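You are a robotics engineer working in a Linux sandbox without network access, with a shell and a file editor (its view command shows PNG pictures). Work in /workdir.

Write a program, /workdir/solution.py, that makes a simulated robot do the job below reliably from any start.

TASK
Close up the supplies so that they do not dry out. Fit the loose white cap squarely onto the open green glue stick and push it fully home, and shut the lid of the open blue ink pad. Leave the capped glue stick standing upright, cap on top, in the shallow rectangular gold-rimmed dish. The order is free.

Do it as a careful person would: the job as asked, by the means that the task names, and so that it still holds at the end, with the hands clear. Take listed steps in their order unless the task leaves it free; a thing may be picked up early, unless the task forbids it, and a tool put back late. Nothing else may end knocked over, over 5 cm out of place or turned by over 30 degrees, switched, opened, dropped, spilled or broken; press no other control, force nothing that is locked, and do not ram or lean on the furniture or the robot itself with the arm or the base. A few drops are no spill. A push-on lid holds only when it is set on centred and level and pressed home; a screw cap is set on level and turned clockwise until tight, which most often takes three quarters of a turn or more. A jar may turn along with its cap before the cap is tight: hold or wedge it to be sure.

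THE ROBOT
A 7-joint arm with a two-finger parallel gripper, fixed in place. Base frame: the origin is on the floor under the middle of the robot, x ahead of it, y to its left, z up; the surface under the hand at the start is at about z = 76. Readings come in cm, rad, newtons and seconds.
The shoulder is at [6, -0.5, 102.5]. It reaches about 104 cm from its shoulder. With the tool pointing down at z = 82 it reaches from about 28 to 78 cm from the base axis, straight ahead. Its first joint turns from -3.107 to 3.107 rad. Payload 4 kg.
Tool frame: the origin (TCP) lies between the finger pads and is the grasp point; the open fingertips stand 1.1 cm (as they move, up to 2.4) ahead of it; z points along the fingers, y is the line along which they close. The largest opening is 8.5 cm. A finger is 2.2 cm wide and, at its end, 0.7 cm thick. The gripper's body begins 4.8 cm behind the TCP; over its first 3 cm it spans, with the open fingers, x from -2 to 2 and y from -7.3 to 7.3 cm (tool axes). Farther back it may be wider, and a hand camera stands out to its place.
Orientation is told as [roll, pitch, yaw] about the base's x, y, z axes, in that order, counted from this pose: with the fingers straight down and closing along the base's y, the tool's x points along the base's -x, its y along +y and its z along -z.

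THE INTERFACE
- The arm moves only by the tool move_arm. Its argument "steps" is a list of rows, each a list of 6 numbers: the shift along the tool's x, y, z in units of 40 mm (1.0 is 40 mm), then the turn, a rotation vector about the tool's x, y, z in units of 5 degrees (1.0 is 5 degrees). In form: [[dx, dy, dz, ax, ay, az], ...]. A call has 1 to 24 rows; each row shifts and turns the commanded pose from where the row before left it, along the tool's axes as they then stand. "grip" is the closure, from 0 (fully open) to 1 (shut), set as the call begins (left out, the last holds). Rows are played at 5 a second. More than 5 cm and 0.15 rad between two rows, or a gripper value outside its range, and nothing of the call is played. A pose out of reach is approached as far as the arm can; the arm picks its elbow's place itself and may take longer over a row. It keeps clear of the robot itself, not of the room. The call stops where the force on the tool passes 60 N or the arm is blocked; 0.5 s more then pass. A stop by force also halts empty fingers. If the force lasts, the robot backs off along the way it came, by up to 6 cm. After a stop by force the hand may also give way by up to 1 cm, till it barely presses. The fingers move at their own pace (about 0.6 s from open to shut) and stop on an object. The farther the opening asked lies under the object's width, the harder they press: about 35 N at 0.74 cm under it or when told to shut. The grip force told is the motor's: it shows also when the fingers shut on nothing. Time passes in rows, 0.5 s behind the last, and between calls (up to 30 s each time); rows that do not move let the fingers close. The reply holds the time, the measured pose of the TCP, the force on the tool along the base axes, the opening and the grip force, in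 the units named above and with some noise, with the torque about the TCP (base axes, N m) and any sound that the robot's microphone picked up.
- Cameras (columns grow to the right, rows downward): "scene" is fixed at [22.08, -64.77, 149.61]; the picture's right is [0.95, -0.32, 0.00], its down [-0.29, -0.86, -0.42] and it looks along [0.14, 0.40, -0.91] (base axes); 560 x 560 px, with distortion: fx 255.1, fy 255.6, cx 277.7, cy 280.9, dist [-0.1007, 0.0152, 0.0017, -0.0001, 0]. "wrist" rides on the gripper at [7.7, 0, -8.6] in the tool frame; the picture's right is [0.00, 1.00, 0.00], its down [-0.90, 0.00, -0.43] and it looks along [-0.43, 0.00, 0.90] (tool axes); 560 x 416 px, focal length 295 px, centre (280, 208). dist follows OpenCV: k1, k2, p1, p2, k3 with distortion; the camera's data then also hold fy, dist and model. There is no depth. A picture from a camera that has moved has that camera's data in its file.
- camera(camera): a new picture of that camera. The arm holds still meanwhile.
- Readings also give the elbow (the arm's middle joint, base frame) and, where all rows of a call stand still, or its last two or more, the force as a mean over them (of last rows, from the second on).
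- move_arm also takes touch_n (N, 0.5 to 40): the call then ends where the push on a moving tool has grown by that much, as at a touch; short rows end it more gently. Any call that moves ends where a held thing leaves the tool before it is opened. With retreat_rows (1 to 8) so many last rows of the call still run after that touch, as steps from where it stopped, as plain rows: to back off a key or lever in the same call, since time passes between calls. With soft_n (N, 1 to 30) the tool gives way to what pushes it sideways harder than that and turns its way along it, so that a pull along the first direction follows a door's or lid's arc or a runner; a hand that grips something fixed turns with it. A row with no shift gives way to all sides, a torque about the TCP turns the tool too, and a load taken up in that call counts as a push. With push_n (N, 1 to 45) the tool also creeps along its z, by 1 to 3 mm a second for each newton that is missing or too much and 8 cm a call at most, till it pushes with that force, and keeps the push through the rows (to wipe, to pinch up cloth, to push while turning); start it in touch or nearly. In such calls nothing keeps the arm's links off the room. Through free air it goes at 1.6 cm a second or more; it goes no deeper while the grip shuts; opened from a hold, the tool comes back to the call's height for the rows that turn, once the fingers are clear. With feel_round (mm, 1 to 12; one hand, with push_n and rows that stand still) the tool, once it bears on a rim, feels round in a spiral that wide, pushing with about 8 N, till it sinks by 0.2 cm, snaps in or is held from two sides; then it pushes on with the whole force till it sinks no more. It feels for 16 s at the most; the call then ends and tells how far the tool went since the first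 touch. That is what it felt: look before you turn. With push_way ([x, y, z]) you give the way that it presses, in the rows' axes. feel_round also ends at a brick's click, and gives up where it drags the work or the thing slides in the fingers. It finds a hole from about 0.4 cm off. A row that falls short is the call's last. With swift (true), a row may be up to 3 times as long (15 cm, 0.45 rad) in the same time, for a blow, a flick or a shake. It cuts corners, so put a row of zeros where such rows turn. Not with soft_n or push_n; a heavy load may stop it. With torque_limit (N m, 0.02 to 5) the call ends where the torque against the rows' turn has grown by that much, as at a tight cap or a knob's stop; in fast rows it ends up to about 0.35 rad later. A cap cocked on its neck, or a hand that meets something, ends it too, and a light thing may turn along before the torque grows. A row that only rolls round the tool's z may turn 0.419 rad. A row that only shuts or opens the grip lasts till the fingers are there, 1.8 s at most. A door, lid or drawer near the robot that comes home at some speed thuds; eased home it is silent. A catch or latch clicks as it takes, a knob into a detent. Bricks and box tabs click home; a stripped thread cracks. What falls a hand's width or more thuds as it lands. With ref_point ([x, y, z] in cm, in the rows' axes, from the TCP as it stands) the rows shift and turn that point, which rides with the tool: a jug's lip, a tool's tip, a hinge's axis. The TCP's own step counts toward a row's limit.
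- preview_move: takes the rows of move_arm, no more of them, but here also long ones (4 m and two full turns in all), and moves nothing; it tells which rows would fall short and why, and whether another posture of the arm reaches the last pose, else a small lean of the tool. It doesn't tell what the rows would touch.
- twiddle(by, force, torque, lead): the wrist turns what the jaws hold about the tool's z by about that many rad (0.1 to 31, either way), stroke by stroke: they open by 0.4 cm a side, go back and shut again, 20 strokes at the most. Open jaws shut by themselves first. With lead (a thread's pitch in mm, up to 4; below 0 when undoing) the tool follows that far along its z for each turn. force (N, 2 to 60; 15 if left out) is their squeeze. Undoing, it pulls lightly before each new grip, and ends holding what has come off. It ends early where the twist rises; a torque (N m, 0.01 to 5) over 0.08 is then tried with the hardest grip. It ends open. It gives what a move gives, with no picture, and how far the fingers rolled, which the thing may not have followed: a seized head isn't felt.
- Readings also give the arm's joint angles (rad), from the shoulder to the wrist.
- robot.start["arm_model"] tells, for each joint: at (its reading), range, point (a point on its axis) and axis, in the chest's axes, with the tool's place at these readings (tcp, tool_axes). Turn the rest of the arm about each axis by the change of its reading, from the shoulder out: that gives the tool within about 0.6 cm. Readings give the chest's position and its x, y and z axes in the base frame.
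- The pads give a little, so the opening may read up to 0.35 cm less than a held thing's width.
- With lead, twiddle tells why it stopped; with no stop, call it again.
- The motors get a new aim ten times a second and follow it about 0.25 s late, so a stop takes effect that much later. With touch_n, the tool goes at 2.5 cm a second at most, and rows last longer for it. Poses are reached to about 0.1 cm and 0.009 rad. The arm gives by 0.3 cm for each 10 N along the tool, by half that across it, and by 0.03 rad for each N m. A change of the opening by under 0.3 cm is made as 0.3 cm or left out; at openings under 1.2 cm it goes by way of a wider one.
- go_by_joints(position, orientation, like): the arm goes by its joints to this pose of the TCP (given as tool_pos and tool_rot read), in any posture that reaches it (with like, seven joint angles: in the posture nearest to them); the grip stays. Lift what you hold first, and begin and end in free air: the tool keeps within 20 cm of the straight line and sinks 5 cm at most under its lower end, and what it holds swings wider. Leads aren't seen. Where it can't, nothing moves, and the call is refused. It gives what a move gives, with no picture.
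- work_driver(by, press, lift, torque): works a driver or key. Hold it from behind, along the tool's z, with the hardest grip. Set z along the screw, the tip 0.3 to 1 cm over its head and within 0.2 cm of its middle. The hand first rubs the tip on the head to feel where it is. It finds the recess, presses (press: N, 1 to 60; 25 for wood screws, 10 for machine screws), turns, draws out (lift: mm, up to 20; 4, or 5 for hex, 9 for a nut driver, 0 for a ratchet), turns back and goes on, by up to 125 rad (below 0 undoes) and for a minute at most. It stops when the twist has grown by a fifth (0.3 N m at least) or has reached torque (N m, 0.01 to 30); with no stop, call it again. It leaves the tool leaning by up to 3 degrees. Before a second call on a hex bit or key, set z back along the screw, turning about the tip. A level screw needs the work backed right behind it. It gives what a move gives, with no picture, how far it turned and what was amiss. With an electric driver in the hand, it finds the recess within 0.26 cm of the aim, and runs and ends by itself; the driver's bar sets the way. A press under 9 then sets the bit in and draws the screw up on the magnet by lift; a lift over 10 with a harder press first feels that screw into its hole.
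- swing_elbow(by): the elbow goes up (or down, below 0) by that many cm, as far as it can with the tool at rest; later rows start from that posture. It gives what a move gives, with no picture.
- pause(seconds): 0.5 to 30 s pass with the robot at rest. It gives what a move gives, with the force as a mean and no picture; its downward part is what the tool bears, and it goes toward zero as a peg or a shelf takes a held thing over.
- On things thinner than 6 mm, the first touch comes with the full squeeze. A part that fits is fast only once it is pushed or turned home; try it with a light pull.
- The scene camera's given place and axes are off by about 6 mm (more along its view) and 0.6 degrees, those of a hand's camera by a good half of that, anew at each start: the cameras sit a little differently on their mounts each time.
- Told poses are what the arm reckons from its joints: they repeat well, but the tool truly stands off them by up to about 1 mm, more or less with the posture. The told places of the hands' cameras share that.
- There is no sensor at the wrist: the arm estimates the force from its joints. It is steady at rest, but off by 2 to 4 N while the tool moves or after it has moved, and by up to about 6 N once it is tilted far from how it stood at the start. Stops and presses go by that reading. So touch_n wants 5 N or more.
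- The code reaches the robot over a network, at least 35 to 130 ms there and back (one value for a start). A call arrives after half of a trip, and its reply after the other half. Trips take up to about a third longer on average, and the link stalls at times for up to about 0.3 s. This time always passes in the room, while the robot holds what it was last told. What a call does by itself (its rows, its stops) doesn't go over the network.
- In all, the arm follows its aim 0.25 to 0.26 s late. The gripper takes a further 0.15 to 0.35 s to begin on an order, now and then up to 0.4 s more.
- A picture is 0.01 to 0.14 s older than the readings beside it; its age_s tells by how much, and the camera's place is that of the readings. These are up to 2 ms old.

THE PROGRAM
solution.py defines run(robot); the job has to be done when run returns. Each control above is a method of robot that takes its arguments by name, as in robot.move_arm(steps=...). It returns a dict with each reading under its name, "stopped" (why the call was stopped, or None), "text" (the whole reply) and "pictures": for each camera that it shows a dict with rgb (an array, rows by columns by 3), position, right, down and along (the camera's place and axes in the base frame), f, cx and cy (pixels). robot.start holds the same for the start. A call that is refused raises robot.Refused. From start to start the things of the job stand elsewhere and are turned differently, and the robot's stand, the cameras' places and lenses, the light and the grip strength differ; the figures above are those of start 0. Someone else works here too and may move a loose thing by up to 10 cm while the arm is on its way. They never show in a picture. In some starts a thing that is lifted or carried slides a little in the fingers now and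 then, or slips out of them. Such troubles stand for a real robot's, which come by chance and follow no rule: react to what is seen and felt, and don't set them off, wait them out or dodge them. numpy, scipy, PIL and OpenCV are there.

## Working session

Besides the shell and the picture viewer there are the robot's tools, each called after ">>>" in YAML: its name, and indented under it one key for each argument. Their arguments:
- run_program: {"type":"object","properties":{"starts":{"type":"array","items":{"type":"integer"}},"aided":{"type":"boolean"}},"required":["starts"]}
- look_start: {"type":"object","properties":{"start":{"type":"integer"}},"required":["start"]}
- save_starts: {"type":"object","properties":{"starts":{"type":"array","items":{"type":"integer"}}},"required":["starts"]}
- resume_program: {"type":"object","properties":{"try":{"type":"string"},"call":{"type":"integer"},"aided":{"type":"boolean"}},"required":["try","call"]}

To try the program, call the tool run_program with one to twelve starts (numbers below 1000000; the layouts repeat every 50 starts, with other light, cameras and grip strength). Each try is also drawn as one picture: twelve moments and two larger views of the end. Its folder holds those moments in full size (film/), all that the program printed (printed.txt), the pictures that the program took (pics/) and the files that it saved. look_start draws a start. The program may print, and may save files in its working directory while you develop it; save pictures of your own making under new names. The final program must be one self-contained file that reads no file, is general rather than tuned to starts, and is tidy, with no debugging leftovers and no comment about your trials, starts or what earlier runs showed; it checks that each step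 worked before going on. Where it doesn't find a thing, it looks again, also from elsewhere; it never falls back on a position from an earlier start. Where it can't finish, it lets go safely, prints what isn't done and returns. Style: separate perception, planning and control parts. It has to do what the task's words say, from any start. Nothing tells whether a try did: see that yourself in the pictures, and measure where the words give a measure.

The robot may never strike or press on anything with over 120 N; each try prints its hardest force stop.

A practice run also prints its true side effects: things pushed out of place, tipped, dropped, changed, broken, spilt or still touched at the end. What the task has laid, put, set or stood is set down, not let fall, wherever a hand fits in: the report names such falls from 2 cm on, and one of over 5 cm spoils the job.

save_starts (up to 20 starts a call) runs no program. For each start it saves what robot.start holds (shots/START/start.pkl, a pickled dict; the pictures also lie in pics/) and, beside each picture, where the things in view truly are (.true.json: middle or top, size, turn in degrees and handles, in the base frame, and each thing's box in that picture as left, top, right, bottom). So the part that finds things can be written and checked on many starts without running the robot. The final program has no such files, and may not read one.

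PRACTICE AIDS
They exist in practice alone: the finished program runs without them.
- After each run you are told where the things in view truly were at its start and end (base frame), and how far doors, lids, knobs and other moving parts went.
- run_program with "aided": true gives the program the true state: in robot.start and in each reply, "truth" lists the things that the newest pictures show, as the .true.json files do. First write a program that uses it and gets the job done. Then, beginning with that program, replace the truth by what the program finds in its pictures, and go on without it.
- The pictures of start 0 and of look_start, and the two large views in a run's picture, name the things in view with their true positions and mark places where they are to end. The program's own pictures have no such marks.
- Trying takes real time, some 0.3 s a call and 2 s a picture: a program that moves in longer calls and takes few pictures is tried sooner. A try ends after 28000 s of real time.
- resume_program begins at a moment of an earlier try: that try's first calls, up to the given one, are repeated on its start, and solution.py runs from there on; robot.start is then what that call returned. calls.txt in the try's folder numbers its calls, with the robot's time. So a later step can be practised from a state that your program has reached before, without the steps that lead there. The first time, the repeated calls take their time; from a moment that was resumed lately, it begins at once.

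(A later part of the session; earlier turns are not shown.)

>>> run_program:
  starts: [14,17,35,42,21]
  aided: true

```text
start 14: the program ran to its end; ended at 2636 s after 1381 calls; force stops 0; side effects: none; picture: runs/021_start14/film.png
truly, at the start (base frame, cm): glue stick middle [43.5, 11.2, 80.1], turned -24.0 degrees; blue ink pad lid middle [75.0, 16.3, 80.5], turned to 110.1 degrees (shut 0.0, open 150.0); gold-rimmed dish middle [85.7, -35.9, 77.1], turned 180.0 degrees; glue stick cap middle [61.0, 18.0, 77.3], turned 180.0 degrees; white chipboard tag middle [44.0, -6.0, 76.1], turned 171.0 degrees
truly, at the end (base frame, cm): glue stick middle [63.6, 15.5, 80.1], turned -26.0 degrees; blue ink pad lid middle [75.1, 22.1, 77.6], turned to -0.0 degrees (shut 0.0, open 150.0); gold-rimmed dish middle [85.7, -35.9, 77.1], turned 180.0 degrees; glue stick cap middle [63.6, 15.5, 84.0], turned -179.0 degrees; red marker middle [65.8, 3.1, 76.8], turned 166.0 degrees; red marker cap middle [64.5, -2.0, 76.8], turned 166.0 degrees; brown chipboard tag middle [54.0, -6.0, 76.1], turned -173.0 degrees; blue ink pad middle [75.1, 22.0, 76.7], turned 180.0 degrees; white chipboard tag middle [44.0, -6.0, 76.1], turned 171.0 degrees; gold button middle [76.1, -2.8, 76.8], turned -146.0 degrees; gold button middle [77.1, -3.5, 77.1], turned -27.0 degrees; gold button middle [78.2, -3.1, 76.8], turned -163.0 degrees; gold button middle [76.9, -4.7, 76.8], turned -112.0 degrees; gold button middle [78.1, -3.6, 77.4], turned 7.0 degrees; gold button middle [79.1, -3.9, 77.1], turned -44.0 degrees; clear charm box middle [77.2, -6.5, 77.6], turned 168.0 degrees
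truly, parts that move: blue ink pad lid turns from 0 (shut) to 150 (open) degrees: 110.1 at the start, -0 to 110.1 on the way, -0 at the end; red ink pad lid turns from 0 (shut) to 150 (open) degrees: -0 at the start, -0 to -0 on the way, -0 at the end; spray cleaner trigger turns from 0 (shut) to 20 (open) degrees: -0 at the start, -0 to -0 on the way, -0 at the end; daylight lamp switch rocker turns from -7 (shut) to 7 (open) degrees: 7 at the start, 7 to 7 on the way, 7 at the end; bottom left embellishment cabinet drawer slides from 0 (shut) to 125 (open) mm: 0 at the start, 0 to 0 on the way, 0 at the end; trimmer rail turns from 0 (shut) to 100 (open) degrees: -0 at the start, -0 to -0 on the way, -0 at the end; swing-out ruler turns from 0 (shut) to 90 (open) degrees: 0 at the start, 0 to 0 on the way, 0 at the end; width stop slides from 0 (shut) to 90 (open) mm: 0 at the start, 0 to 0 on the way, 0 at the end
Setback: the pad is no longer where it was.
Setback: the cap is no longer where it was.
Setback: what was held has slipped out.
Setback: the stick is no longer where it was.
Setback: the dish does not stay in its place.
Setback: the dish does not stay in its place.
Setback: the dish does not stay in its place.
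Setback: the dish does not stay in its place.
Setback: the dish does not stay in its place.
Setback: the dish does not stay in its place.
Setback: the dish does not stay in its place.
Setback: the dish does not stay in its place.
Setback: the dish does not stay in its place.
Setback: the dish does not stay in its place.
Setback: the dish does not stay in its place.
Setback: the dish does not stay in its place.
Setback: the dish does not stay in its place.
Setback: the dish does not stay in its place.
Setback: the dish does not stay in its place.
Setback: the dish does not stay in its place.
Setback: the dish does not stay in its place.
Setback: the dish does not stay in its place.
Setback: the dish does not stay in its place.
Setback: the dish does not stay in its place.
Setback: the dish does not stay in its place.
Setback: the dish does not stay in its place.
Setback: the dish does not stay in its place.
Setback: the dish does not stay in its place.
Setback: the dish does not stay in its place.
Setback: the dish does not stay in its place.
Not done: the glue stick does not stand in the dish.
t=2636 calls=1381 pics=316 cpu=612

start 17: the program ran to its end; ended at 2643 s after 1367 calls; force stops 0; side effects: none; picture: runs/021_start17/film.png
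truly, at the start (base frame, cm): glue stick middle [49.1, 25.0, 80.1], turned 10.0 degrees; blue ink pad lid middle [75.0, 16.3, 80.5], turned to 110.1 degrees (shut 0.0, open 150.0); gold-rimmed dish middle [85.7, -35.9, 77.1], turned 180.0 degrees; white chipboard tag middle [44.0, -6.0, 76.1], turned 171.0 degrees; brown chipboard tag middle [54.0, -6.0, 76.1], turned -173.0 degrees; red marker cap middle [64.5, -2.0, 76.8], turned 166.0 degrees; glue stick cap middle [61.0, 18.0, 77.3], turned 180.0 degrees; red marker middle [65.9, 3.1, 76.8], turned 166.0 degrees; memories stamp middle [45.0, -18.0, 77.5], turned 175.0 degrees; hello stamp middle [55.0, -18.0, 77.5], turned -176.0 degrees; crepe glue eraser middle [33.0, -15.0, 76.5], turned -168.0 degrees; pencil middle [66.0, -18.0, 76.4], turned -92.0 degrees; gold button middle [76.1, -2.8, 76.8], turned -146.0 degrees; gold button middle [74.8, -8.7, 76.8], turned -61.0 degrees; gold button middle [77.1, -3.5, 77.1], turned -27.0 degrees; gold button middle [76.9, -4.7, 76.8], turned -112.0 degrees
truly, at the end (base frame, cm): glue stick middle [61.0, 21.9, 80.1], turned 2.0 degrees; blue ink pad lid middle [75.1, 22.1, 77.6], turned to -0.0 degrees (shut 0.0, open 150.0); gold-rimmed dish middle [85.7, -35.9, 77.1], turned 180.0 degrees; glue stick cap middle [61.0, 21.9, 84.0], turned -176.0 degrees; red marker middle [65.9, 3.1, 76.8], turned 166.0 degrees; blue ink pad middle [75.1, 22.0, 76.7], turned 180.0 degrees; red marker cap middle [64.5, -2.0, 76.8], turned 166.0 degrees; brown chipboard tag middle [54.0, -6.0, 76.1], turned -173.0 degrees; white chipboard tag middle [44.0, -6.0, 76.1], turned 171.0 degrees; gold button middle [76.1, -2.8, 76.8], turned -146.0 degrees; gold button middle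 [77.1, -3.5, 77.1], turned -27.0 degrees; gold button middle [78.2, -3.1, 76.8], turned -163.0 degrees; gold button middle [78.1, -3.6, 77.4], turned 7.0 degrees; gold button middle [76.9, -4.7, 76.8], turned -112.0 degrees; gold button middle [79.1, -3.9, 77.1], turned -44.0 degrees; clear charm box middle [77.2, -6.5, 77.6], turned 168.0 degrees
truly, parts that move: blue ink pad lid turns from 0 (shut) to 150 (open) degrees: 110.1 at the start, -0 to 110.1 on the way, -0 at the end; red ink pad lid turns from 0 (shut) to 150 (open) degrees: -0 at the start, -0 to -0 on the way, -0 at the end; spray cleaner trigger turns from 0 (shut) to 20 (open) degrees: -0 at the start, -0 to -0 on the way, -0 at the end; daylight lamp switch rocker turns from -7 (shut) to 7 (open) degrees: 7 at the start, 7 to 7 on the way, 7 at the end; top left embellishment cabinet drawer slides from 0 (shut) to 125 (open) mm: 0 at the start, 0 to 0 on the way, 0 at the end; middle left embellishment cabinet drawer slides from 0 (shut) to 125 (open) mm: 0 at the start, 0 to 0 on the way, 0 at the end; bottom left embellishment cabinet drawer slides from 0 (shut) to 125 (open) mm: 0 at the start, 0 to 0 on the way, 0 at the end; top middle embellishment cabinet drawer slides from 0 (shut) to 125 (open) mm: 0 at the start, 0 to 0 on the way, 0 at the end
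Setback: the pad is no longer where it was.
Setback: the cap is no longer where it was.
Setback: what was held has slipped out.
Setback: the stick is no longer where it was.
Setback: the dish does not stay in its place.
Setback: the dish does not stay in its place.
Setback: the dish does not stay in its place.
Setback: the dish does not stay in its place.
Setback: the dish does not stay in its place.
Setback: the dish does not stay in its place.
Setback: the dish does not stay in its place.
Setback: the dish does not stay in its place.
Setback: the dish does not stay in its place.
Setback: the dish does not stay in its place.
Setback: the dish does not stay in its place.
Setback: the dish does not stay in its place.
Setback: the dish does not stay in its place.
Setback: the dish does not stay in its place.
Setback: the dish does not stay in its place.
Setback: the dish does not stay in its place.
Setback: the dish does not stay in its place.
Setback: the dish does not stay in its place.
Setback: the dish does not stay in its place.
Setback: the dish does not stay in its place.
Setback: the dish does not stay in its place.
Setback: the dish does not stay in its place.
Setback: the dish does not stay in its place.
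Setback: the dish does not stay in its place.
Setback: the dish does not stay in its place.
Setback: the dish does not stay in its place.
Not done: the glue stick does not stand in the dish.
t=2643 calls=1367 pics=317 cpu=602

start 35: the program ran to its end; ended at 2508 s after 1382 calls; force stops 0; side effects: none; picture: runs/021_start35/film.png
truly, at the start (base frame, cm): glue stick middle [37.1, -24.9, 80.1], turned 70.0 degrees; blue ink pad lid middle [64.6, -41.5, 80.5], turned to 110.1 degrees (shut 0.0, open 150.0); gold-rimmed dish middle [35.2, -85.9, 77.1], turned 135.0 degrees; glue stick cap middle [55.9, -30.4, 77.3], turned 135.0 degrees; white chipboard tag middle [26.9, -35.4, 76.1], turned 126.0 degrees; brown chipboard tag middle [33.9, -42.4, 76.1], turned 142.0 degrees; red marker middle [48.8, -44.4, 76.8], turned 121.0 degrees; red marker cap middle [44.2, -47.0, 76.8], turned 121.0 degrees
truly, at the end (base frame, cm): glue stick middle [56.9, -38.2, 80.1], turned 84.0 degrees; blue ink pad lid middle [68.8, -37.4, 77.6], turned to -0.0 degrees (shut 0.0, open 150.0); gold-rimmed dish middle [35.2, -85.9, 77.1], turned 135.0 degrees; glue stick cap middle [56.9, -38.2, 84.0], turned 143.0 degrees; red marker middle [48.8, -44.4, 76.8], turned 121.0 degrees; red marker cap middle [44.2, -47.0, 76.8], turned 121.0 degrees; brown chipboard tag middle [33.9, -42.4, 76.1], turned 142.0 degrees; blue ink pad middle [68.7, -37.5, 76.7], turned 135.0 degrees; gold button middle [51.8, -55.8, 76.8], turned 169.0 degrees; white chipboard tag middle [26.9, -35.4, 76.1], turned 126.0 degrees; gold button middle [52.0, -57.0, 77.1], turned -72.0 degrees; gold button middle [52.7, -57.7, 77.4], turned -38.0 degrees; gold button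 middle [53.1, -57.4, 76.8], turned 152.0 degrees; gold button middle [51.1, -57.6, 76.8], turned -157.0 degrees; gold button middle [53.2, -58.7, 77.1], turned -89.0 degrees; clear charm box middle [50.0, -59.1, 77.6], turned 123.0 degrees
truly, parts that move: blue ink pad lid turns from 0 (shut) to 150 (open) degrees: 110.1 at the start, -0 to 110.1 on the way, -0 at the end; red ink pad lid turns from 0 (shut) to 150 (open) degrees: -0 at the start, -0 to -0 on the way, -0 at the end; trimmer rail turns from 0 (shut) to 100 (open) degrees: -0 at the start, -0 to -0 on the way, -0 at the end; width stop slides from 0 (shut) to 90 (open) mm: 0 at the start, 0 to 0 on the way, 0 at the end
Setback: the pad is no longer where it was.
Setback: the cap is no longer where it was.
Setback: what was held has slipped out.
Setback: the stick is no longer where it was.
Setback: the dish does not stay in its place.
Setback: the dish does not stay in its place.
Setback: the dish does not stay in its place.
Setback: the dish does not stay in its place.
Setback: the dish does not stay in its place.
Setback: the dish does not stay in its place.
Setback: the dish does not stay in its place.
Setback: the dish does not stay in its place.
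Setback: the dish does not stay in its place.
Setback: the dish does not stay in its place.
Setback: the dish does not stay in its place.
Setback: the dish does not stay in its place.
Setback: the dish does not stay in its place.
Setback: the dish does not stay in its place.
Setback: the dish does not stay in its place.
Setback: the dish does not stay in its place.
Setback: the dish does not stay in its place.
Setback: the dish does not stay in its place.
Setback: the dish does not stay in its place.
Setback: the dish does not stay in its place.
Setback: the dish does not stay in its place.
Setback: the dish does not stay in its place.
Setback: the dish does not stay in its place.
Setback: the dish does not stay in its place.
Setback: the dish does not stay in its place.
Setback: the dish does not stay in its place.
Not done: the glue stick does not stand in the dish.
t=2508 calls=1382 pics=324 cpu=605

start 42: the program ran to its end; ended at 2603 s after 1380 calls; force stops 0; side effects: none; picture: runs/021_start42/film.png
truly, at the start (base frame, cm): glue stick middle [55.8, -20.9, 80.1], turned 1.0 degrees; blue ink pad lid middle [64.6, -41.5, 80.5], turned to 110.1 degrees (shut 0.0, open 150.0); gold-rimmed dish middle [35.2, -85.9, 77.1], turned 135.0 degrees; glue stick cap middle [55.9, -30.4, 77.3], turned 135.0 degrees
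truly, at the end (base frame, cm): glue stick middle [59.0, -28.8, 80.1], turned -3.0 degrees; blue ink pad lid middle [68.7, -37.4, 77.6], turned to -0.0 degrees (shut 0.0, open 150.0); gold-rimmed dish middle [35.2, -85.9, 77.1], turned 135.0 degrees; glue stick cap middle [59.0, -28.8, 84.0], turned 154.0 degrees; red marker middle [48.8, -44.4, 76.8], turned 121.0 degrees; blue ink pad middle [68.7, -37.5, 76.7], turned 135.0 degrees; red marker cap middle [44.2, -47.0, 76.8], turned 121.0 degrees; brown chipboard tag middle [33.9, -42.4, 76.1], turned 142.0 degrees; white chipboard tag middle [26.9, -35.4, 76.1], turned 126.0 degrees; gold button middle [51.8, -55.8, 76.8], turned 169.0 degrees; gold button middle [53.1, -57.4, 76.8], turned 152.0 degrees; gold button middle [52.7, -57.7, 77.4], turned -38.0 degrees; clear charm box middle [50.0, -59.1, 77.6], turned 123.0 degrees; gold button middle [46.8, -59.0, 76.8], turned -106.0 degrees; gold button middle [54.2, -59.2, 76.8], turned 135.0 degrees; gold button middle [51.1, -59.9, 77.1], turned -55.0 degrees
truly, parts that move: blue ink pad lid turns from 0 (shut) to 150 (open) degrees: 110.1 at the start, -0 to 110.1 on the way, -0 at the end; red ink pad lid turns from 0 (shut) to 150 (open) degrees: -0 at the start, -0 to -0 on the way, -0 at the end; trimmer rail turns from 0 (shut) to 100 (open) degrees: -0 at the start, -0 to -0 on the way, -0 at the end; width stop slides from 0 (shut) to 90 (open) mm: 0 at the start, 0 to 0 on the way, 0 at the end
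Setback: the pad is no longer where it was.
Setback: the cap is no longer where it was.
Setback: what was held has slipped out.
Setback: the stick is no longer where it was.
Setback: the dish does not stay in its place.
Setback: the dish does not stay in its place.
Setback: the dish does not stay in its place.
Setback: the dish does not stay in its place.
Setback: the dish does not stay in its place.
Setback: the dish does not stay in its place.
Setback: the dish does not stay in its place.
Setback: the dish does not stay in its place.
Setback: the dish does not stay in its place.
Setback: the dish does not stay in its place.
Setback: the dish does not stay in its place.
Setback: the dish does not stay in its place.
Setback: the dish does not stay in its place.
Setback: the dish does not stay in its place.
Setback: the dish does not stay in its place.
Setback: the dish does not stay in its place.
Setback: the dish does not stay in its place.
Setback: the dish does not stay in its place.
Setback: the dish does not stay in its place.
Setback: the dish does not stay in its place.
Setback: the dish does not stay in its place.
Setback: the dish does not stay in its place.
Setback: the dish does not stay in its place.
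Setback: the dish does not stay in its place.
Setback: the dish does not stay in its place.
Setback: the dish does not stay in its place.
Not done: the glue stick does not stand in the dish.
t=2603 calls=1380 pics=316 cpu=595

start 21: the program ran to its end; ended at 2217 s after 1203 calls; force stops 0; side effects: none; picture: runs/021_start21/film.png
truly, at the start (base frame, cm): glue stick middle [59.0, -44.7, 80.1], turned -39.0 degrees; blue ink pad lid middle [64.6, -48.6, 80.5], turned to 110.1 degrees (shut 0.0, open 150.0); gold-rimmed dish middle [35.2, -93.0, 77.1], turned 135.0 degrees; glue stick cap middle [55.9, -37.5, 77.3], turned 135.0 degrees
truly, at the end (base frame, cm): glue stick middle [53.5, -43.5, 80.1], turned 165.0 degrees; blue ink pad lid middle [68.9, -44.6, 77.6], turned to -0.0 degrees (shut 0.0, open 150.0); gold-rimmed dish middle [35.2, -93.0, 77.1], turned 135.0 degrees; glue stick cap middle [53.5, -43.5, 84.0], turned 130.0 degrees; red marker middle [46.5, -48.2, 76.8], turned -69.0 degrees; red marker cap middle [41.5, -49.8, 76.8], turned -69.0 degrees; brown chipboard tag middle [33.9, -49.5, 76.1], turned 142.0 degrees; white chipboard tag middle [26.9, -42.4, 76.1], turned 126.0 degrees; blue ink pad middle [68.8, -44.7, 76.7], turned 134.0 degrees; gold button middle [51.8, -62.9, 76.8], turned 169.0 degrees; gold button middle [52.0, -64.0, 77.1], turned -72.0 degrees; gold button middle [51.1, -64.7, 76.8], turned -157.0 degrees; gold button middle [52.7, -64.8, 77.4], turned -38.0 degrees; gold button middle [53.1, -64.5, 76.8], turned 152.0 degrees; gold button middle [46.8, -66.1, 76.8], turned -106.0 degrees; clear charm box middle [50.0, -66.2, 77.6], turned 123.0 degrees
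truly, parts that move: blue ink pad lid turns from 0 (shut) to 150 (open) degrees: 110.1 at the start, -0 to 110.1 on the way, -0 at the end; red ink pad lid turns from 0 (shut) to 150 (open) degrees: -0 at the start, -0 to -0 on the way, -0 at the end; width stop slides from 0 (shut) to 90 (open) mm: 0 at the start, 0 to 0 on the way, 0 at the end
Setback: the pad is no longer where it was.
Setback: the cap is no longer where it was.
Setback: what was held has slipped out.
Setback: what was held has slipped out.
Setback: the stick is no longer where it was.
Setback: there is no clear way to stand the stick in the dish.
Setback: the dish does not stay in its place.
Setback: the dish does not stay in its place.
Setback: the dish does not stay in its place.
Setback: the dish does not stay in its place.
Setback: what was held has slipped out.
Setback: what was held has slipped out.
Setback: the dish does not stay in its place.
Setback: the dish does not stay in its place.
Setback: the dish does not stay in its place.
Setback: the dish does not stay in its place.
Setback: the dish does not stay in its place.
Setback: what was held has slipped out.
Setback: what was held has slipped out.
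Setback: the dish does not stay in its place.
Setback: the dish does not stay in its place.
Setback: the dish does not stay in its place.
Setback: the dish does not stay in its place.
Not done: the glue stick does not stand in the dish.
t=2217 calls=1203 pics=274 cpu=503
```

```bash
cd /workdir; ls; wc -l src/*; cat src/d_control.py
```

```text
ana0.py
ba.py
cal.pkl
col.py
crop.py
dev.py
ds.py
e.py
e1.py
ed.py
fing.py
fing2.py
fing3.py
hand.pkl
lg.sh
lib0.py
lib1.py
m2.py
main.py
mk.sh
mkhand.py
mont.py
mounts.pkl
o1.txt
o2.txt
old_main.py
p0.py
p1.py
p2.py
p3.py
pics
runs
sc_drop.py
sc_ends.py
sc_lib.py
sc_move.py
scen.py
shots
show.py
sm.sh
solution.py
src
start0
summ.py
sv.py
t1.py
t2.py
t3.py
t4.py
t5.py
t6.py
t7.py
tc.py
th.py
v
x.py
y.py
  148 src/a_geometry.py
  434 src/b_perception.py
  345 src/c_planning.py
  603 src/d_control.py
 1530 total
# ------------------------------------------------------------------------------------------------
# Control
# ------------------------------------------------------------------------------------------------

HANGING = np.diag([-1.0, 1.0, -1.0])  # the tool's axes at zero roll, pitch and yaw
HARD_GRIP = 0.8
TOUCH = 6.0
GREATEST_PRESS = 20.0


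class Setback(Exception):
    """A step did not go as planned, and the scene has to be looked at anew."""


class Blocked(Setback):
    """The hand did not get to where it was sent."""


def rows_between(start, end, step, swing):
    """Rows of move_arm that lead from one pose to another in even steps."""
    shift, rotation = end.point - start.point, rotation_between(start, end)
    count = int(max(np.linalg.norm(shift) / step, np.linalg.norm(rotation) / swing)) + 1
    rows = []
    for index in range(count):
        axes = start.axes @ turn(rotation * index / count)
        rows.append([*(axes.T @ shift / count / 4.0).tolist(), *(rotation / count / (5 * DEG)).tolist()])
    return rows


class Arm:
    """Moves the tool to aims and keeps the newest readings."""
    REST = [0.0] * 6

    def __init__(self, robot):
        self.robot = robot
        self.reading = robot.start
        self.target = self.pose  # the commanded pose, from which rows count
        self.loaded = False
        self.heard = ""

    @property
    def pose(self):
        axes = Rotation.from_euler("xyz", self.reading["tool_rot"]).as_matrix() @ HANGING
        return Pose(np.array(self.reading["tool_pos"], float), axes)

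    @property
    def aim(self):
        pose = self.pose if self.pressing else self.target
        x, y, z = pose.axes.T
        return Aim(pose.point, angle_of(np.cross(UP, y)), np.arctan2(x[2], -z[2]))

    @property
    def width(self):
        return self.reading["width"]

    @property
    def load(self):
        """The upward force on the tool."""
        return self.reading.get("mean force", self.reading["wrist_force"])[2]

    @property
    def pressing(self):
        return np.linalg.norm(self.reading["wrist_force"]) > 2 * TOUCH

    @property
    def holds(self):
        return abs(self.width - HELD_WIDTH) < 0.5 and self.reading["finger_force"] > 3.0

    def play(self, rows, **options):
        """Play rows; whether they all ran."""
        for start in range(0, len(rows), 24):
            self.reading = self.robot.move_arm(steps=rows[start:start + 24], **options)
            self.heard += str(self.reading.get("heard", ""))
            if self.reading["stopped"]:
                self.reading = self.robot.move_arm(steps=[self.REST] * 3)
                self.target = self.pose
                return False
        return True

    def rows(self, aims, step, swing):
        pairs = zip([self.target, *aims], aims)
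        return [row for start, end in pairs for row in rows_between(start, end, step, swing)]

    def can_follow(self, aims):
        return "would fall short" not in self.robot.preview_move(steps=self.rows(aims, 200.0, 4.0))

    def push(self, aims, step=3.0, **options):
        """Follow aims that may lead into contact; whether the rows ran to their end."""
        rows = self.rows(aims, step, 0.12) + [self.REST] * 2
        self.target = [self.target, *aims][-1]
        finished = self.play(rows, **options)
        if self.loaded and not self.holds:
            raise Setback("what was held has slipped out")
        return finished

    def glide(self, aims, step=3.0, **options):
        """Follow aims through free air."""
        if not self.push(aims, step, **options) or self.pressing:
            raise Blocked("the hand met something on its way")

    def move(self, aims, step=3.0, **options):
        """Follow aims through free air, and correct a small miss at the end."""
        for _ in range(2):
            self.glide(aims, step, **options)
            error = max(np.linalg.norm(self.pose.point - self.target.point),
                        20 * np.linalg.norm(rotation_between(self.pose, self.target)))
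            if error < 0.2:
                return
            self.target, aims = self.pose, aims[-1:]
            if error > 2.0:
                break
        if error > 0.6:
            raise Blocked("the arm fell short of its aim")

    def swing_to(self, aim):
        """Go by the joints to an aim in free air, ending with the elbow up and the wrist untwisted."""
        if not reachable(aim):
            raise Blocked("the aim is out of reach")
        orientation = Rotation.from_matrix(aim.axes @ HANGING).as_euler("xyz")
        try:
            self.reading = self.robot.go_by_joints(
                position=aim.point.tolist(), orientation=orientation.tolist(), like=posture(aim))
        except self.robot.Refused as refusal:
            raise Blocked("the arm finds no way to its aim") from refusal
        self.target = self.pose
        self.push([])

    def open(self, width):
        self.loaded = False
        self.play([self.REST], grip=float(1 - width / FULL_WIDTH))

    def grasp(self):
        self.play([self.REST], grip=HARD_GRIP)
        self.play([self.REST] * 2)
        self.loaded = self.holds
        if not self.loaded:
            raise Setback("the fingers closed on nothing")


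class Job:
    """The steps of the task. Each looks before it acts and checks its result afterwards."""

    def __init__(self, robot):
        self.robot = robot
        self.arm = Arm(robot)
        self.table = TableMap()
        self.wood = self.mount = None
        self.seen = {}  # the things by name, as last seen
        self.anchors = {}  # where they were first seen
        self.held = self.held_name = self.held_from = None  # the held thing is in the tool frame
        self.taken = None  # the held thing as it was grasped
        self.held_up = None  # the upward direction in the tool frame when it was last seen
        self.cap_home = self.stick_stored = self.pad_shut = False
        self.blocks = 0  # how often the present step has been blocked

    # Looking

    def picture(self):
        return self.robot.camera(camera="wrist")["pictures"]["wrist"]

    def view_of(self, picture, tool):
        camera = compose(tool, self.mount)
        cover = moved(hand_shape(self.arm.width), tool)
        if self.held:
            if self.hold_known:
                self.held = fit_in_hand(View(picture, camera, self.wood), tool, self.held, self.held_up)
                self.held_up = tool.axes[2]
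            cover += moved(self.held.parts, tool)
        view = View(picture, camera, self.wood, cover)
        self.table.update(view)
        return view

    def look(self):
        return self.view_of(self.picture(), self.arm.pose)

    def note(self, name, thing):
        self.seen[name] = thing
        self.anchors.setdefault(name, thing.middle)
        return thing

    def floor_at(self, point):
        inside = "dish" in self.seen and in_dish(point, self.seen["dish"])
        return TABLE_Z + DISH_FLOOR * inside

    def spot(self, name, views, near=SHOULDER, radius=110.0):
        """The likely sightings of a thing in these views, the best first."""
        floor = self.floor_at(near) if name in ("stick", "cap") else TABLE_Z
        stick = self.seen.get("stick") if name == "cap" else None
        found = [thing for view, model in itertools.product(views, MODELS[name])
                 for thing in search(view, model, floor, near, radius)
                 if thing.quality > LEAST_QUALITY[name] and not (stick and overlaps(view, thing, stick))]
        return sorted(found, key=lambda thing: -thing.quality)

    def sweep(self, name):
        """Yield each likely sighting of a thing while the camera passes over the whole table."""
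        for aim in FAR_SURVEY + NEAR_SURVEY if name == "dish" else NEAR_SURVEY + FAR_SURVEY:
            self.travel(aim)
            yield from self.spot(name, [self.look()])

    def look_along(self, line, thing):
        self.travel(viewpoint(thing.middle, line, self.mount))
        return self.look()

    def examine(self, thing, view):
        """Settle how a cap or a fallen stick rests; None if other sides show that it is none."""
        if thing.shape is not CAP and not thing.lying:
            return thing
        views = [view, self.look_along(UP, thing)]
        thing = triangulate(views, thing)
        if thing.quality < 0.55:
            return None
        if thing.shape is not CAP:
            return thing
        if thing.lying:
            views.append(self.look_along(thing.axis, thing))
            thing = refine(views[-1:], [CAP_SHELL], thing.pose, [0.1, 0.1, 0, 0, 0, 0.05])._replace(shape=CAP)
        return mouth_checked(views[-1], thing)

    def inspect(self, name, near, decoys):
        """Look round a point from up to two sides; the thing if it is there, and a view of it."""
        aims = lookouts(near, self.mount)
        if self.held:
            aims.sort(key=lambda aim: abs(aim.tilt - self.arm.aim.tilt))
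        for aim in aims[:2]:
            self.travel(aim)
            view = self.look()
            for guess in self.spot(name, [view], near, 17.0):
                if all(apart(guess.middle, decoy) > 2.0 for decoy in decoys):
                    thing = self.examine(guess, view)
                    if thing:
                        return self.note(name, thing), view
                    decoys.append(guess.middle)
        return None, None

    def locate(self, name):
        """Get a close look at a thing: first where it was last seen, then wherever it shows."""
        last = [self.seen.pop(name)] if name in self.seen else []
        decoys = []
        for guess in itertools.chain(last, self.sweep(name)):
            if all(apart(guess.middle, decoy) > 2.0 for decoy in decoys):
                thing, view = self.inspect(name, guess.middle, decoys)
                if thing:
                    return thing, view
                decoys.append(guess.middle)
        raise Setback(f"the {name} is nowhere to be seen")

    def recheck(self, name, leeway):
        """Measure a thing again from where the hand is; None if it is not where it was."""
        known = self.seen[name]
        thing = fit(self.look(), model_of(name, known), known.pose, leeway)
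        there = thing.quality > 0.8 * LEAST_QUALITY[name] and apart(thing.middle, known.middle) < leeway
        return self.note(name, thing) if there else None

    def survey(self):
        """Calibrate the wrist camera and get a first look at the things."""
        start = self.robot.start["pictures"]["wrist"]
        told = compose(inverse(self.arm.pose), Pose(np.array(start["position"]), np.column_stack(
            [start["right"], start["down"], start["along"]])))
        ring = FIRST_SURVEY if bearing(self.arm.pose.point) > FIRST_SURVEY[1].heading else FIRST_SURVEY[::-1]
        self.arm.swing_to(ring[0])
        shots = []
        for aim in ring:
            self.travel(aim, FULL_WIDTH)
            shots.append((self.picture(), self.arm.pose))
        pictures = [picture for picture, _ in shots]
        self.wood = wood_colour(pictures)
        self.mount = find_mount(pictures, told, self.wood, self.arm.width)
        if self.mount is None:
            raise Setback("the fingers don't show clearly enough to calibrate the camera")
        views = [self.view_of(*shot) for shot in shots]
        for name in MODELS:
            thing = next(itertools.chain(self.spot(name, views), self.sweep(name)), None)
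            if thing:
                self.note(name, thing)

    # Moving and handling

    def obstacles(self, *but):
        return solid_points([thing for name, thing in self.seen.items() if name not in but])

    def way_to(self, goal):
        start = self.arm.aim
        if apart(start.point, goal.point) < 1.5 and np.linalg.norm(rotation_between(start, goal)) < 0.2:
            return [goal]
        hang = 2.7
        if self.held:
            hang = max(hang, *(-(corners(self.held.parts) @ aim.axes[2]).min() for aim in (start, goal)))
        nothing_tall = self.held_name == "stick" and self.pad_shut
        return route(start, goal, hang + (ABOVE_CLUTTER if nothing_tall else ABOVE_TALL_THINGS))

    def travel(self, goal, width=None, untwist=False):
        """Go to a goal over the top of everything, and come down to it by feel."""
        options = {} if width is None else {"grip": 1 - width / FULL_WIDTH}
        step = 2.5 if self.held else 3.5
        if untwist or not self.arm.can_follow(self.way_to(goal)):
            if self.arm.pose.point[2] < FREE_AIR - 1.0:
                self.arm.glide(self.way_to(aloft(self.arm.aim)), step)
            self.arm.swing_to(aloft(goal))
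        way = self.way_to(goal)
        before = way[-2] if len(way) > 1 else self.arm.aim
        if before.point[2] - goal.point[2] < 0.5:
            self.arm.move(way, step, **options)
        else:
            self.arm.glide(way[:-1], step, **options)
            self.arm.move([goal], 1.0, touch_n=2 * TOUCH)

    def choose(self, choices, purpose):
        """The best of the planned choices, or another one if the hand has been blocked."""
        if not choices:
            raise Setback(f"there is no clear way to {purpose}")
        return choices[3 * self.blocks % len(choices)]

    def pick(self, name, grasp, width=GRASP_WIDTH):
        """Close in on a thing in stages, measuring it at each, and take it."""
        thing = self.seen[name]
        self.travel(grasp.backed(8.0), width, untwist=True)
        for gap, leeway in ((4.0, 1.5), (0.0, 0.6)):
            before, thing = thing, self.recheck(name, leeway)
            if not thing:
                raise Setback(f"the {name} is no longer where it was")
            point = compose(thing.pose, compose(inverse(before.pose), grasp)).point
            veer = angle_of(thing.pose.axes[:, 1]) - angle_of(before.pose.axes[:, 1])
            grasp = Aim(point, grasp.heading + wrap(veer), grasp.tilt)
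            if not self.arm.push([grasp.backed(gap)], 1.0, touch_n=TOUCH + 2):
                if np.linalg.norm(self.arm.pose.point - grasp.point) > 1.0:
                    raise Blocked(f"the fingers met something on their way to the {name}")
                self.arm.push([self.arm.aim.raised(0.5)])
        tool = self.arm.pose
        self.arm.grasp()
        self.hold(name, held_by(tool, thing))
        self.table.vacate(thing.middle)
        self.held_from = Place(thing.middle * FLAT + self.floor_at(thing.middle) * UP,
                               grasp.heading, lean_of(grasp, thing))

    def hold(self, name, thing):
        self.held = self.taken = thing._replace(quality=1.0)
        self.held_name, self.held_up = name, self.arm.pose.axes[2]

    @property
    def hold_known(self):
        """Whether the held thing last showed where it is thought to be."""
        return self.held.quality > 0.25

    def verify_hold(self, leeway):
        if not self.hold_known or np.linalg.norm(self.held.middle - self.taken.middle) > leeway:
            raise Setback(f"the {self.held_name} has shifted in the fingers")

    def held_in_room(self):
        return self.held._replace(pose=compose(self.arm.pose, self.held.pose))

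    def lower_onto(self, place):
        """Lower the held thing till it touches; whether it now rests squarely at the place."""
        for _ in range(3):
            before = self.held.pose
            self.travel(placing(self.held, place).raised(2.2 if self.hold_known else 8.0))
            self.look()
            if self.held.pose is before:
                break
        aim = placing(self.held, place)
        if not self.hold_known:
            self.arm.push([aim.at_height(place.point[2] + 2.0)], 0.3, touch_n=TOUCH)
            return True
        touched = not self.arm.push([aim.raised(-1.2)], 0.25, touch_n=TOUCH)
        if place.lean:
            return True
        self.look()
        thing = self.held_in_room()
        height = corners(thing.parts)[:, 2].min() - place.point[2]
        askew = abs(wrap(placing(self.held, place).tilt - self.arm.aim.tilt))
        return touched and height < 0.45 and askew < 4 * DEG

    def let_go(self):
        self.seen[self.held_name] = self.held_in_room()
        self.held = self.held_name = None
        self.arm.open(HELD_WIDTH + 0.7)
        self.arm.open(GRASP_WIDTH + 0.5)
        self.arm.move([self.arm.aim.backed(6.0)], 1.5)

    def set_down(self, places):
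        """Set the held thing down at the first of these places that takes it."""
        for place in places:
            if self.lower_onto(place):
                return self.let_go()
            self.arm.move([self.arm.aim.raised(2.2)], 1.0)
        raise Setback(f"the {self.held_name} finds no firm footing")

    def handy_places(self, lean):
        return handy_places(self.held, lean, self.arm.pose.point, self.table,
                            list(self.anchors.values()), self.obstacles(self.held_name))

    def set_down_handily(self, lean):
        self.set_down([self.choose(self.handy_places(lean), f"set the {self.held_name} down")] * 2)

    def put_back(self):
        """Set the held thing down where it was taken or near by; failing that, lower it on the spot."""
        try:
            self.arm.move([self.arm.aim.raised(2.2)], 1.0)
            self.set_down([self.held_from, self.held_from, *self.handy_places(self.held_from.lean)[:2]])
        except Setback:
            self.arm.loaded = False
            if self.arm.holds:
                self.arm.push([self.arm.aim.at_height(TABLE_Z + 2.0)], 0.4, touch_n=TOUCH)

    def free_hand(self):
        """After a setback: put back what is still held, and draw the open hand away."""
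        if self.held and self.arm.holds:
            self.put_back()
        if self.held:
            lost = self.held_in_room()
            fall = (lost.middle[2] - TABLE_Z - 1.5) * UP
            self.seen[self.held_name] = lost._replace(pose=Pose(lost.pose.point - fall, lost.pose.axes))
            self.held = self.held_name = None
        self.arm.loaded = False
        if self.arm.holds or self.arm.pose.point[2] < ABOVE_TALL_THINGS + 2.0:
            if self.arm.width > 1.0:
                self.arm.open(np.clip(self.arm.width, GRASP_WIDTH, FULL_WIDTH))
            self.arm.push([self.arm.aim.backed(4.0)], 1.5)

    # The steps of the task

    def shut_lid(self):
        pad, _ = self.locate("pad")
        stroke = self.choose(lid_strokes(pad, self.obstacles("pad")), "shut the lid")
        self.travel(stroke[0], 0.0, untwist=True)
        if not self.recheck("pad", 0.8):
            raise Setback("the pad is no longer where it was")
        self.arm.move(stroke[1:2], 1.0, touch_n=TOUCH + 2)
        self.arm.push(stroke[2:], 1.0, touch_n=2 * TOUCH)
        self.arm.push([self.arm.aim.raised(-1.5)], 0.3, touch_n=TOUCH + 1)
        self.arm.move([self.arm.aim.raised(3.0)], 1.5)
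        self.check_lid()

    def check_lid(self):
        self.pad_shut = False
        for aim in lookouts(self.seen["pad"].middle, self.mount)[:2]:
            self.travel(aim, FULL_WIDTH)
            pad = shut_pad(self.look(), self.seen["pad"])
            if pad:
                self.note("pad", pad)
                self.pad_shut = True
                return
        raise Setback("the lid is not seen to be shut")

    def hover_over_stick(self):
        """Bring the held cap above the stick, wherever that now stands; its seat there."""
        for _ in range(3):
            stick = self.seen["stick"]
            if not stick.upright:
                break
            seat = self.choose(seats(self.held, stick, self.obstacles("stick", "cap")), "fit the cap")
            self.travel(placing(self.held, seat).raised(4.0).shifted(-1.2 * direction(seat.heading)))
            stick = self.recheck("stick", 1.5)
            self.verify_hold(0.6)
            if stick:
                return seat._replace(point=stick.pose.point + CAP_SEAT * UP)
            self.locate("stick")
        raise Setback("the stick does not stand ready for its cap")

    def centre_cap(self, seat):
        """Line the cap up just over the glue, by one picture of both; the aim that seats it."""
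        gap = GLUE_TOP - CAP_SEAT + 0.7
        correction = np.zeros(3)
        for _ in range(4):
            before = self.held.pose
            aim = placing(self.held, seat).shifted(correction)
            self.arm.move([aim.raised(gap)], 1.0)
            stick = refine([self.look()], OPEN_STICK, self.seen["stick"].pose, [0.3, 0.3, 0, 0, 0, 0])
            self.verify_hold(0.6)
            if stick.quality < 0.45:
                return None
            self.note("stick", stick)
            if self.held.pose is before:
                offset = (stick.pose.point - self.held_in_room().pose.point) * FLAT
                correction += offset
                if np.linalg.norm(offset) < 0.1:
                    return aim.shifted(offset)
        return None

    def press_home(self, aim):
        """Push the held cap down to its seat till it snaps; whether it then lifts the stick."""
        if self.arm.push([aim.raised(0.7)], 0.35, touch_n=TOUCH):
            unloaded, self.arm.heard = self.arm.load, ""
            for depth in np.arange(0.2, 1.7, 0.2):
                self.arm.push([aim.raised(-depth)], 0.35)
                if "snap" in self.arm.heard or self.arm.load - unloaded > GREATEST_PRESS:
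                    break
        self.arm.move([aim.raised(2.3), aim.raised(2.3).shifted(0.7 * aim.axes[:, 1])], 0.7)
        view = self.look()
        return stick_hangs_from(view, self.held_in_room().pose, self.seen["stick"].pose)

    def finish_capping(self, seat):
        """Note that the held cap is home, and stand the stick where a side grasp is possible."""
        self.cap_home = True
        self.seen.pop("cap", None)
        foot = compose(self.held.pose, Pose(-CAP_SEAT * UP, np.eye(3)))
        self.hold("stick", Thing(CAPPED_STICK, foot, 1.0))
        self.held_from = seat._replace(point=seat.point - CAP_SEAT * UP)
        if apart(seat.point, SHOULDER) > SIDE_GRASP_RADIUS:
            self.set_down([self.held_from] * 2)
        else:
            self.set_down_handily(0.0)

    def fit_cap(self):
        """Take the standing cap and press it onto the stick."""
        grasps = cap_grasps(self.seen["cap"], self.seen["stick"], self.table, self.obstacles("cap"))
        self.pick("cap", self.choose(grasps, "take the cap"))
        for _ in range(3):
            seat = self.hover_over_stick()
            aim = self.centre_cap(seat)
            if aim and self.press_home(aim):
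                return self.finish_capping(seat)
        raise Setback("the cap does not go home")

    def take_by_cap(self):
        grasps = top_grasps(self.seen["stick"], self.table, self.obstacles("stick", "cap"))
        self.pick("stick", self.choose(grasps, "take the stick"))

    def press_loose_cap(self):
        """Press home a cap that sits on the stick but was not felt to be fast."""
        self.take_by_cap()
        seat = self.held_from._replace(point=self.held_from.point + CAP_SEAT * UP)
        self.hold("cap", Thing(CAP, compose(self.held.pose, Pose(CAP_SEAT * UP, np.eye(3))), 1.0))
        self.held_from = seat
        if not self.press_home(self.arm.aim):
            raise Setback("the cap does not go home")
        self.finish_capping(seat)

    def stand_up(self, name):
        """Stand a fallen thing up, or at least lay it where that can be done next."""
        thing = self.seen[name]
        choices = (righting_grasps(thing, self.table, self.obstacles(name))
                   or righting_grasps(thing, self.table, solid_points([])))
        grasp, width, lean = self.choose(choices, f"take the fallen {name}")
        self.pick(name, grasp, width)
        self.set_down_handily(lean)

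    def carry_to_dish(self):
        if "dish" not in self.seen:
            self.locate("dish")
        grasps = body_grasps(self.seen["stick"], self.seen["dish"], self.table, self.obstacles("stick"))
        if not grasps:
            self.take_by_cap()
            return self.set_down_handily(0.0)
        self.pick("stick", self.choose(grasps, "take the stick"))
        for _ in range(3):
            dish, view = self.locate("dish")
            self.verify_hold(2.2)
            places = dish_places(self.held, places_in_dish(view, dish), self.obstacles("stick", "dish"))
            place = self.choose(places, "stand the stick in the dish")
            self.travel(placing(self.held, place).raised(5.0))
            if self.recheck("dish", 1.0):
                others = [other for other in places if apart(other.point, place.point) > 1.0]
                return self.set_down([place, place, *others[:1]])
        raise Setback("the dish does not stay in its place")

    def next_stick_step(self):
        """Look at the stick and take the one step that its state calls for."""
        stick, _ = self.locate("stick")
        capped = stick.shape is CAPPED_STICK
        self.cap_home = self.cap_home and capped
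        if not stick.upright:
            self.stand_up("stick")
        elif not capped:
            cap, _ = self.locate("cap")
            if cap.upright:
                self.fit_cap()
            else:
                self.stand_up("cap")
        elif not self.cap_home:
            self.press_loose_cap()
        elif self.floor_at(stick.middle) > TABLE_Z and in_dish(stick.middle, self.locate("dish")[0]):
            self.stick_stored = True
        else:
            self.carry_to_dish()

    def repeat(self, step, done, tries):
        """Repeat a step till its end is reached or the tries are used up."""
        for _ in range(tries):
            if done():
                return
            try:
                step()
                self.blocks = 0
            except Setback as setback:
                print(f"Setback: {setback}.")
                self.blocks += isinstance(setback, Blocked)
                self.free_hand()

    def do(self):
        self.repeat(self.survey, lambda: self.mount is not None, 3)
        if self.mount is not None:
            self.repeat(self.shut_lid, lambda: self.pad_shut, 3)
            self.repeat(self.next_stick_step, lambda: self.stick_stored, 30)
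            self.repeat(self.shut_lid, lambda: self.pad_shut, 2)


def run(robot):
    job = Job(robot)
    job.do()
    goals = {"the ink pad is not shut": job.pad_shut, "the cap is not home": job.cap_home,
             "the glue stick does not stand in the dish": job.stick_stored}
    undone = [goal for goal, reached in goals.items() if not reached]
    print("Not done: " + "; ".join(undone) + "." if undone else "Done.")
```

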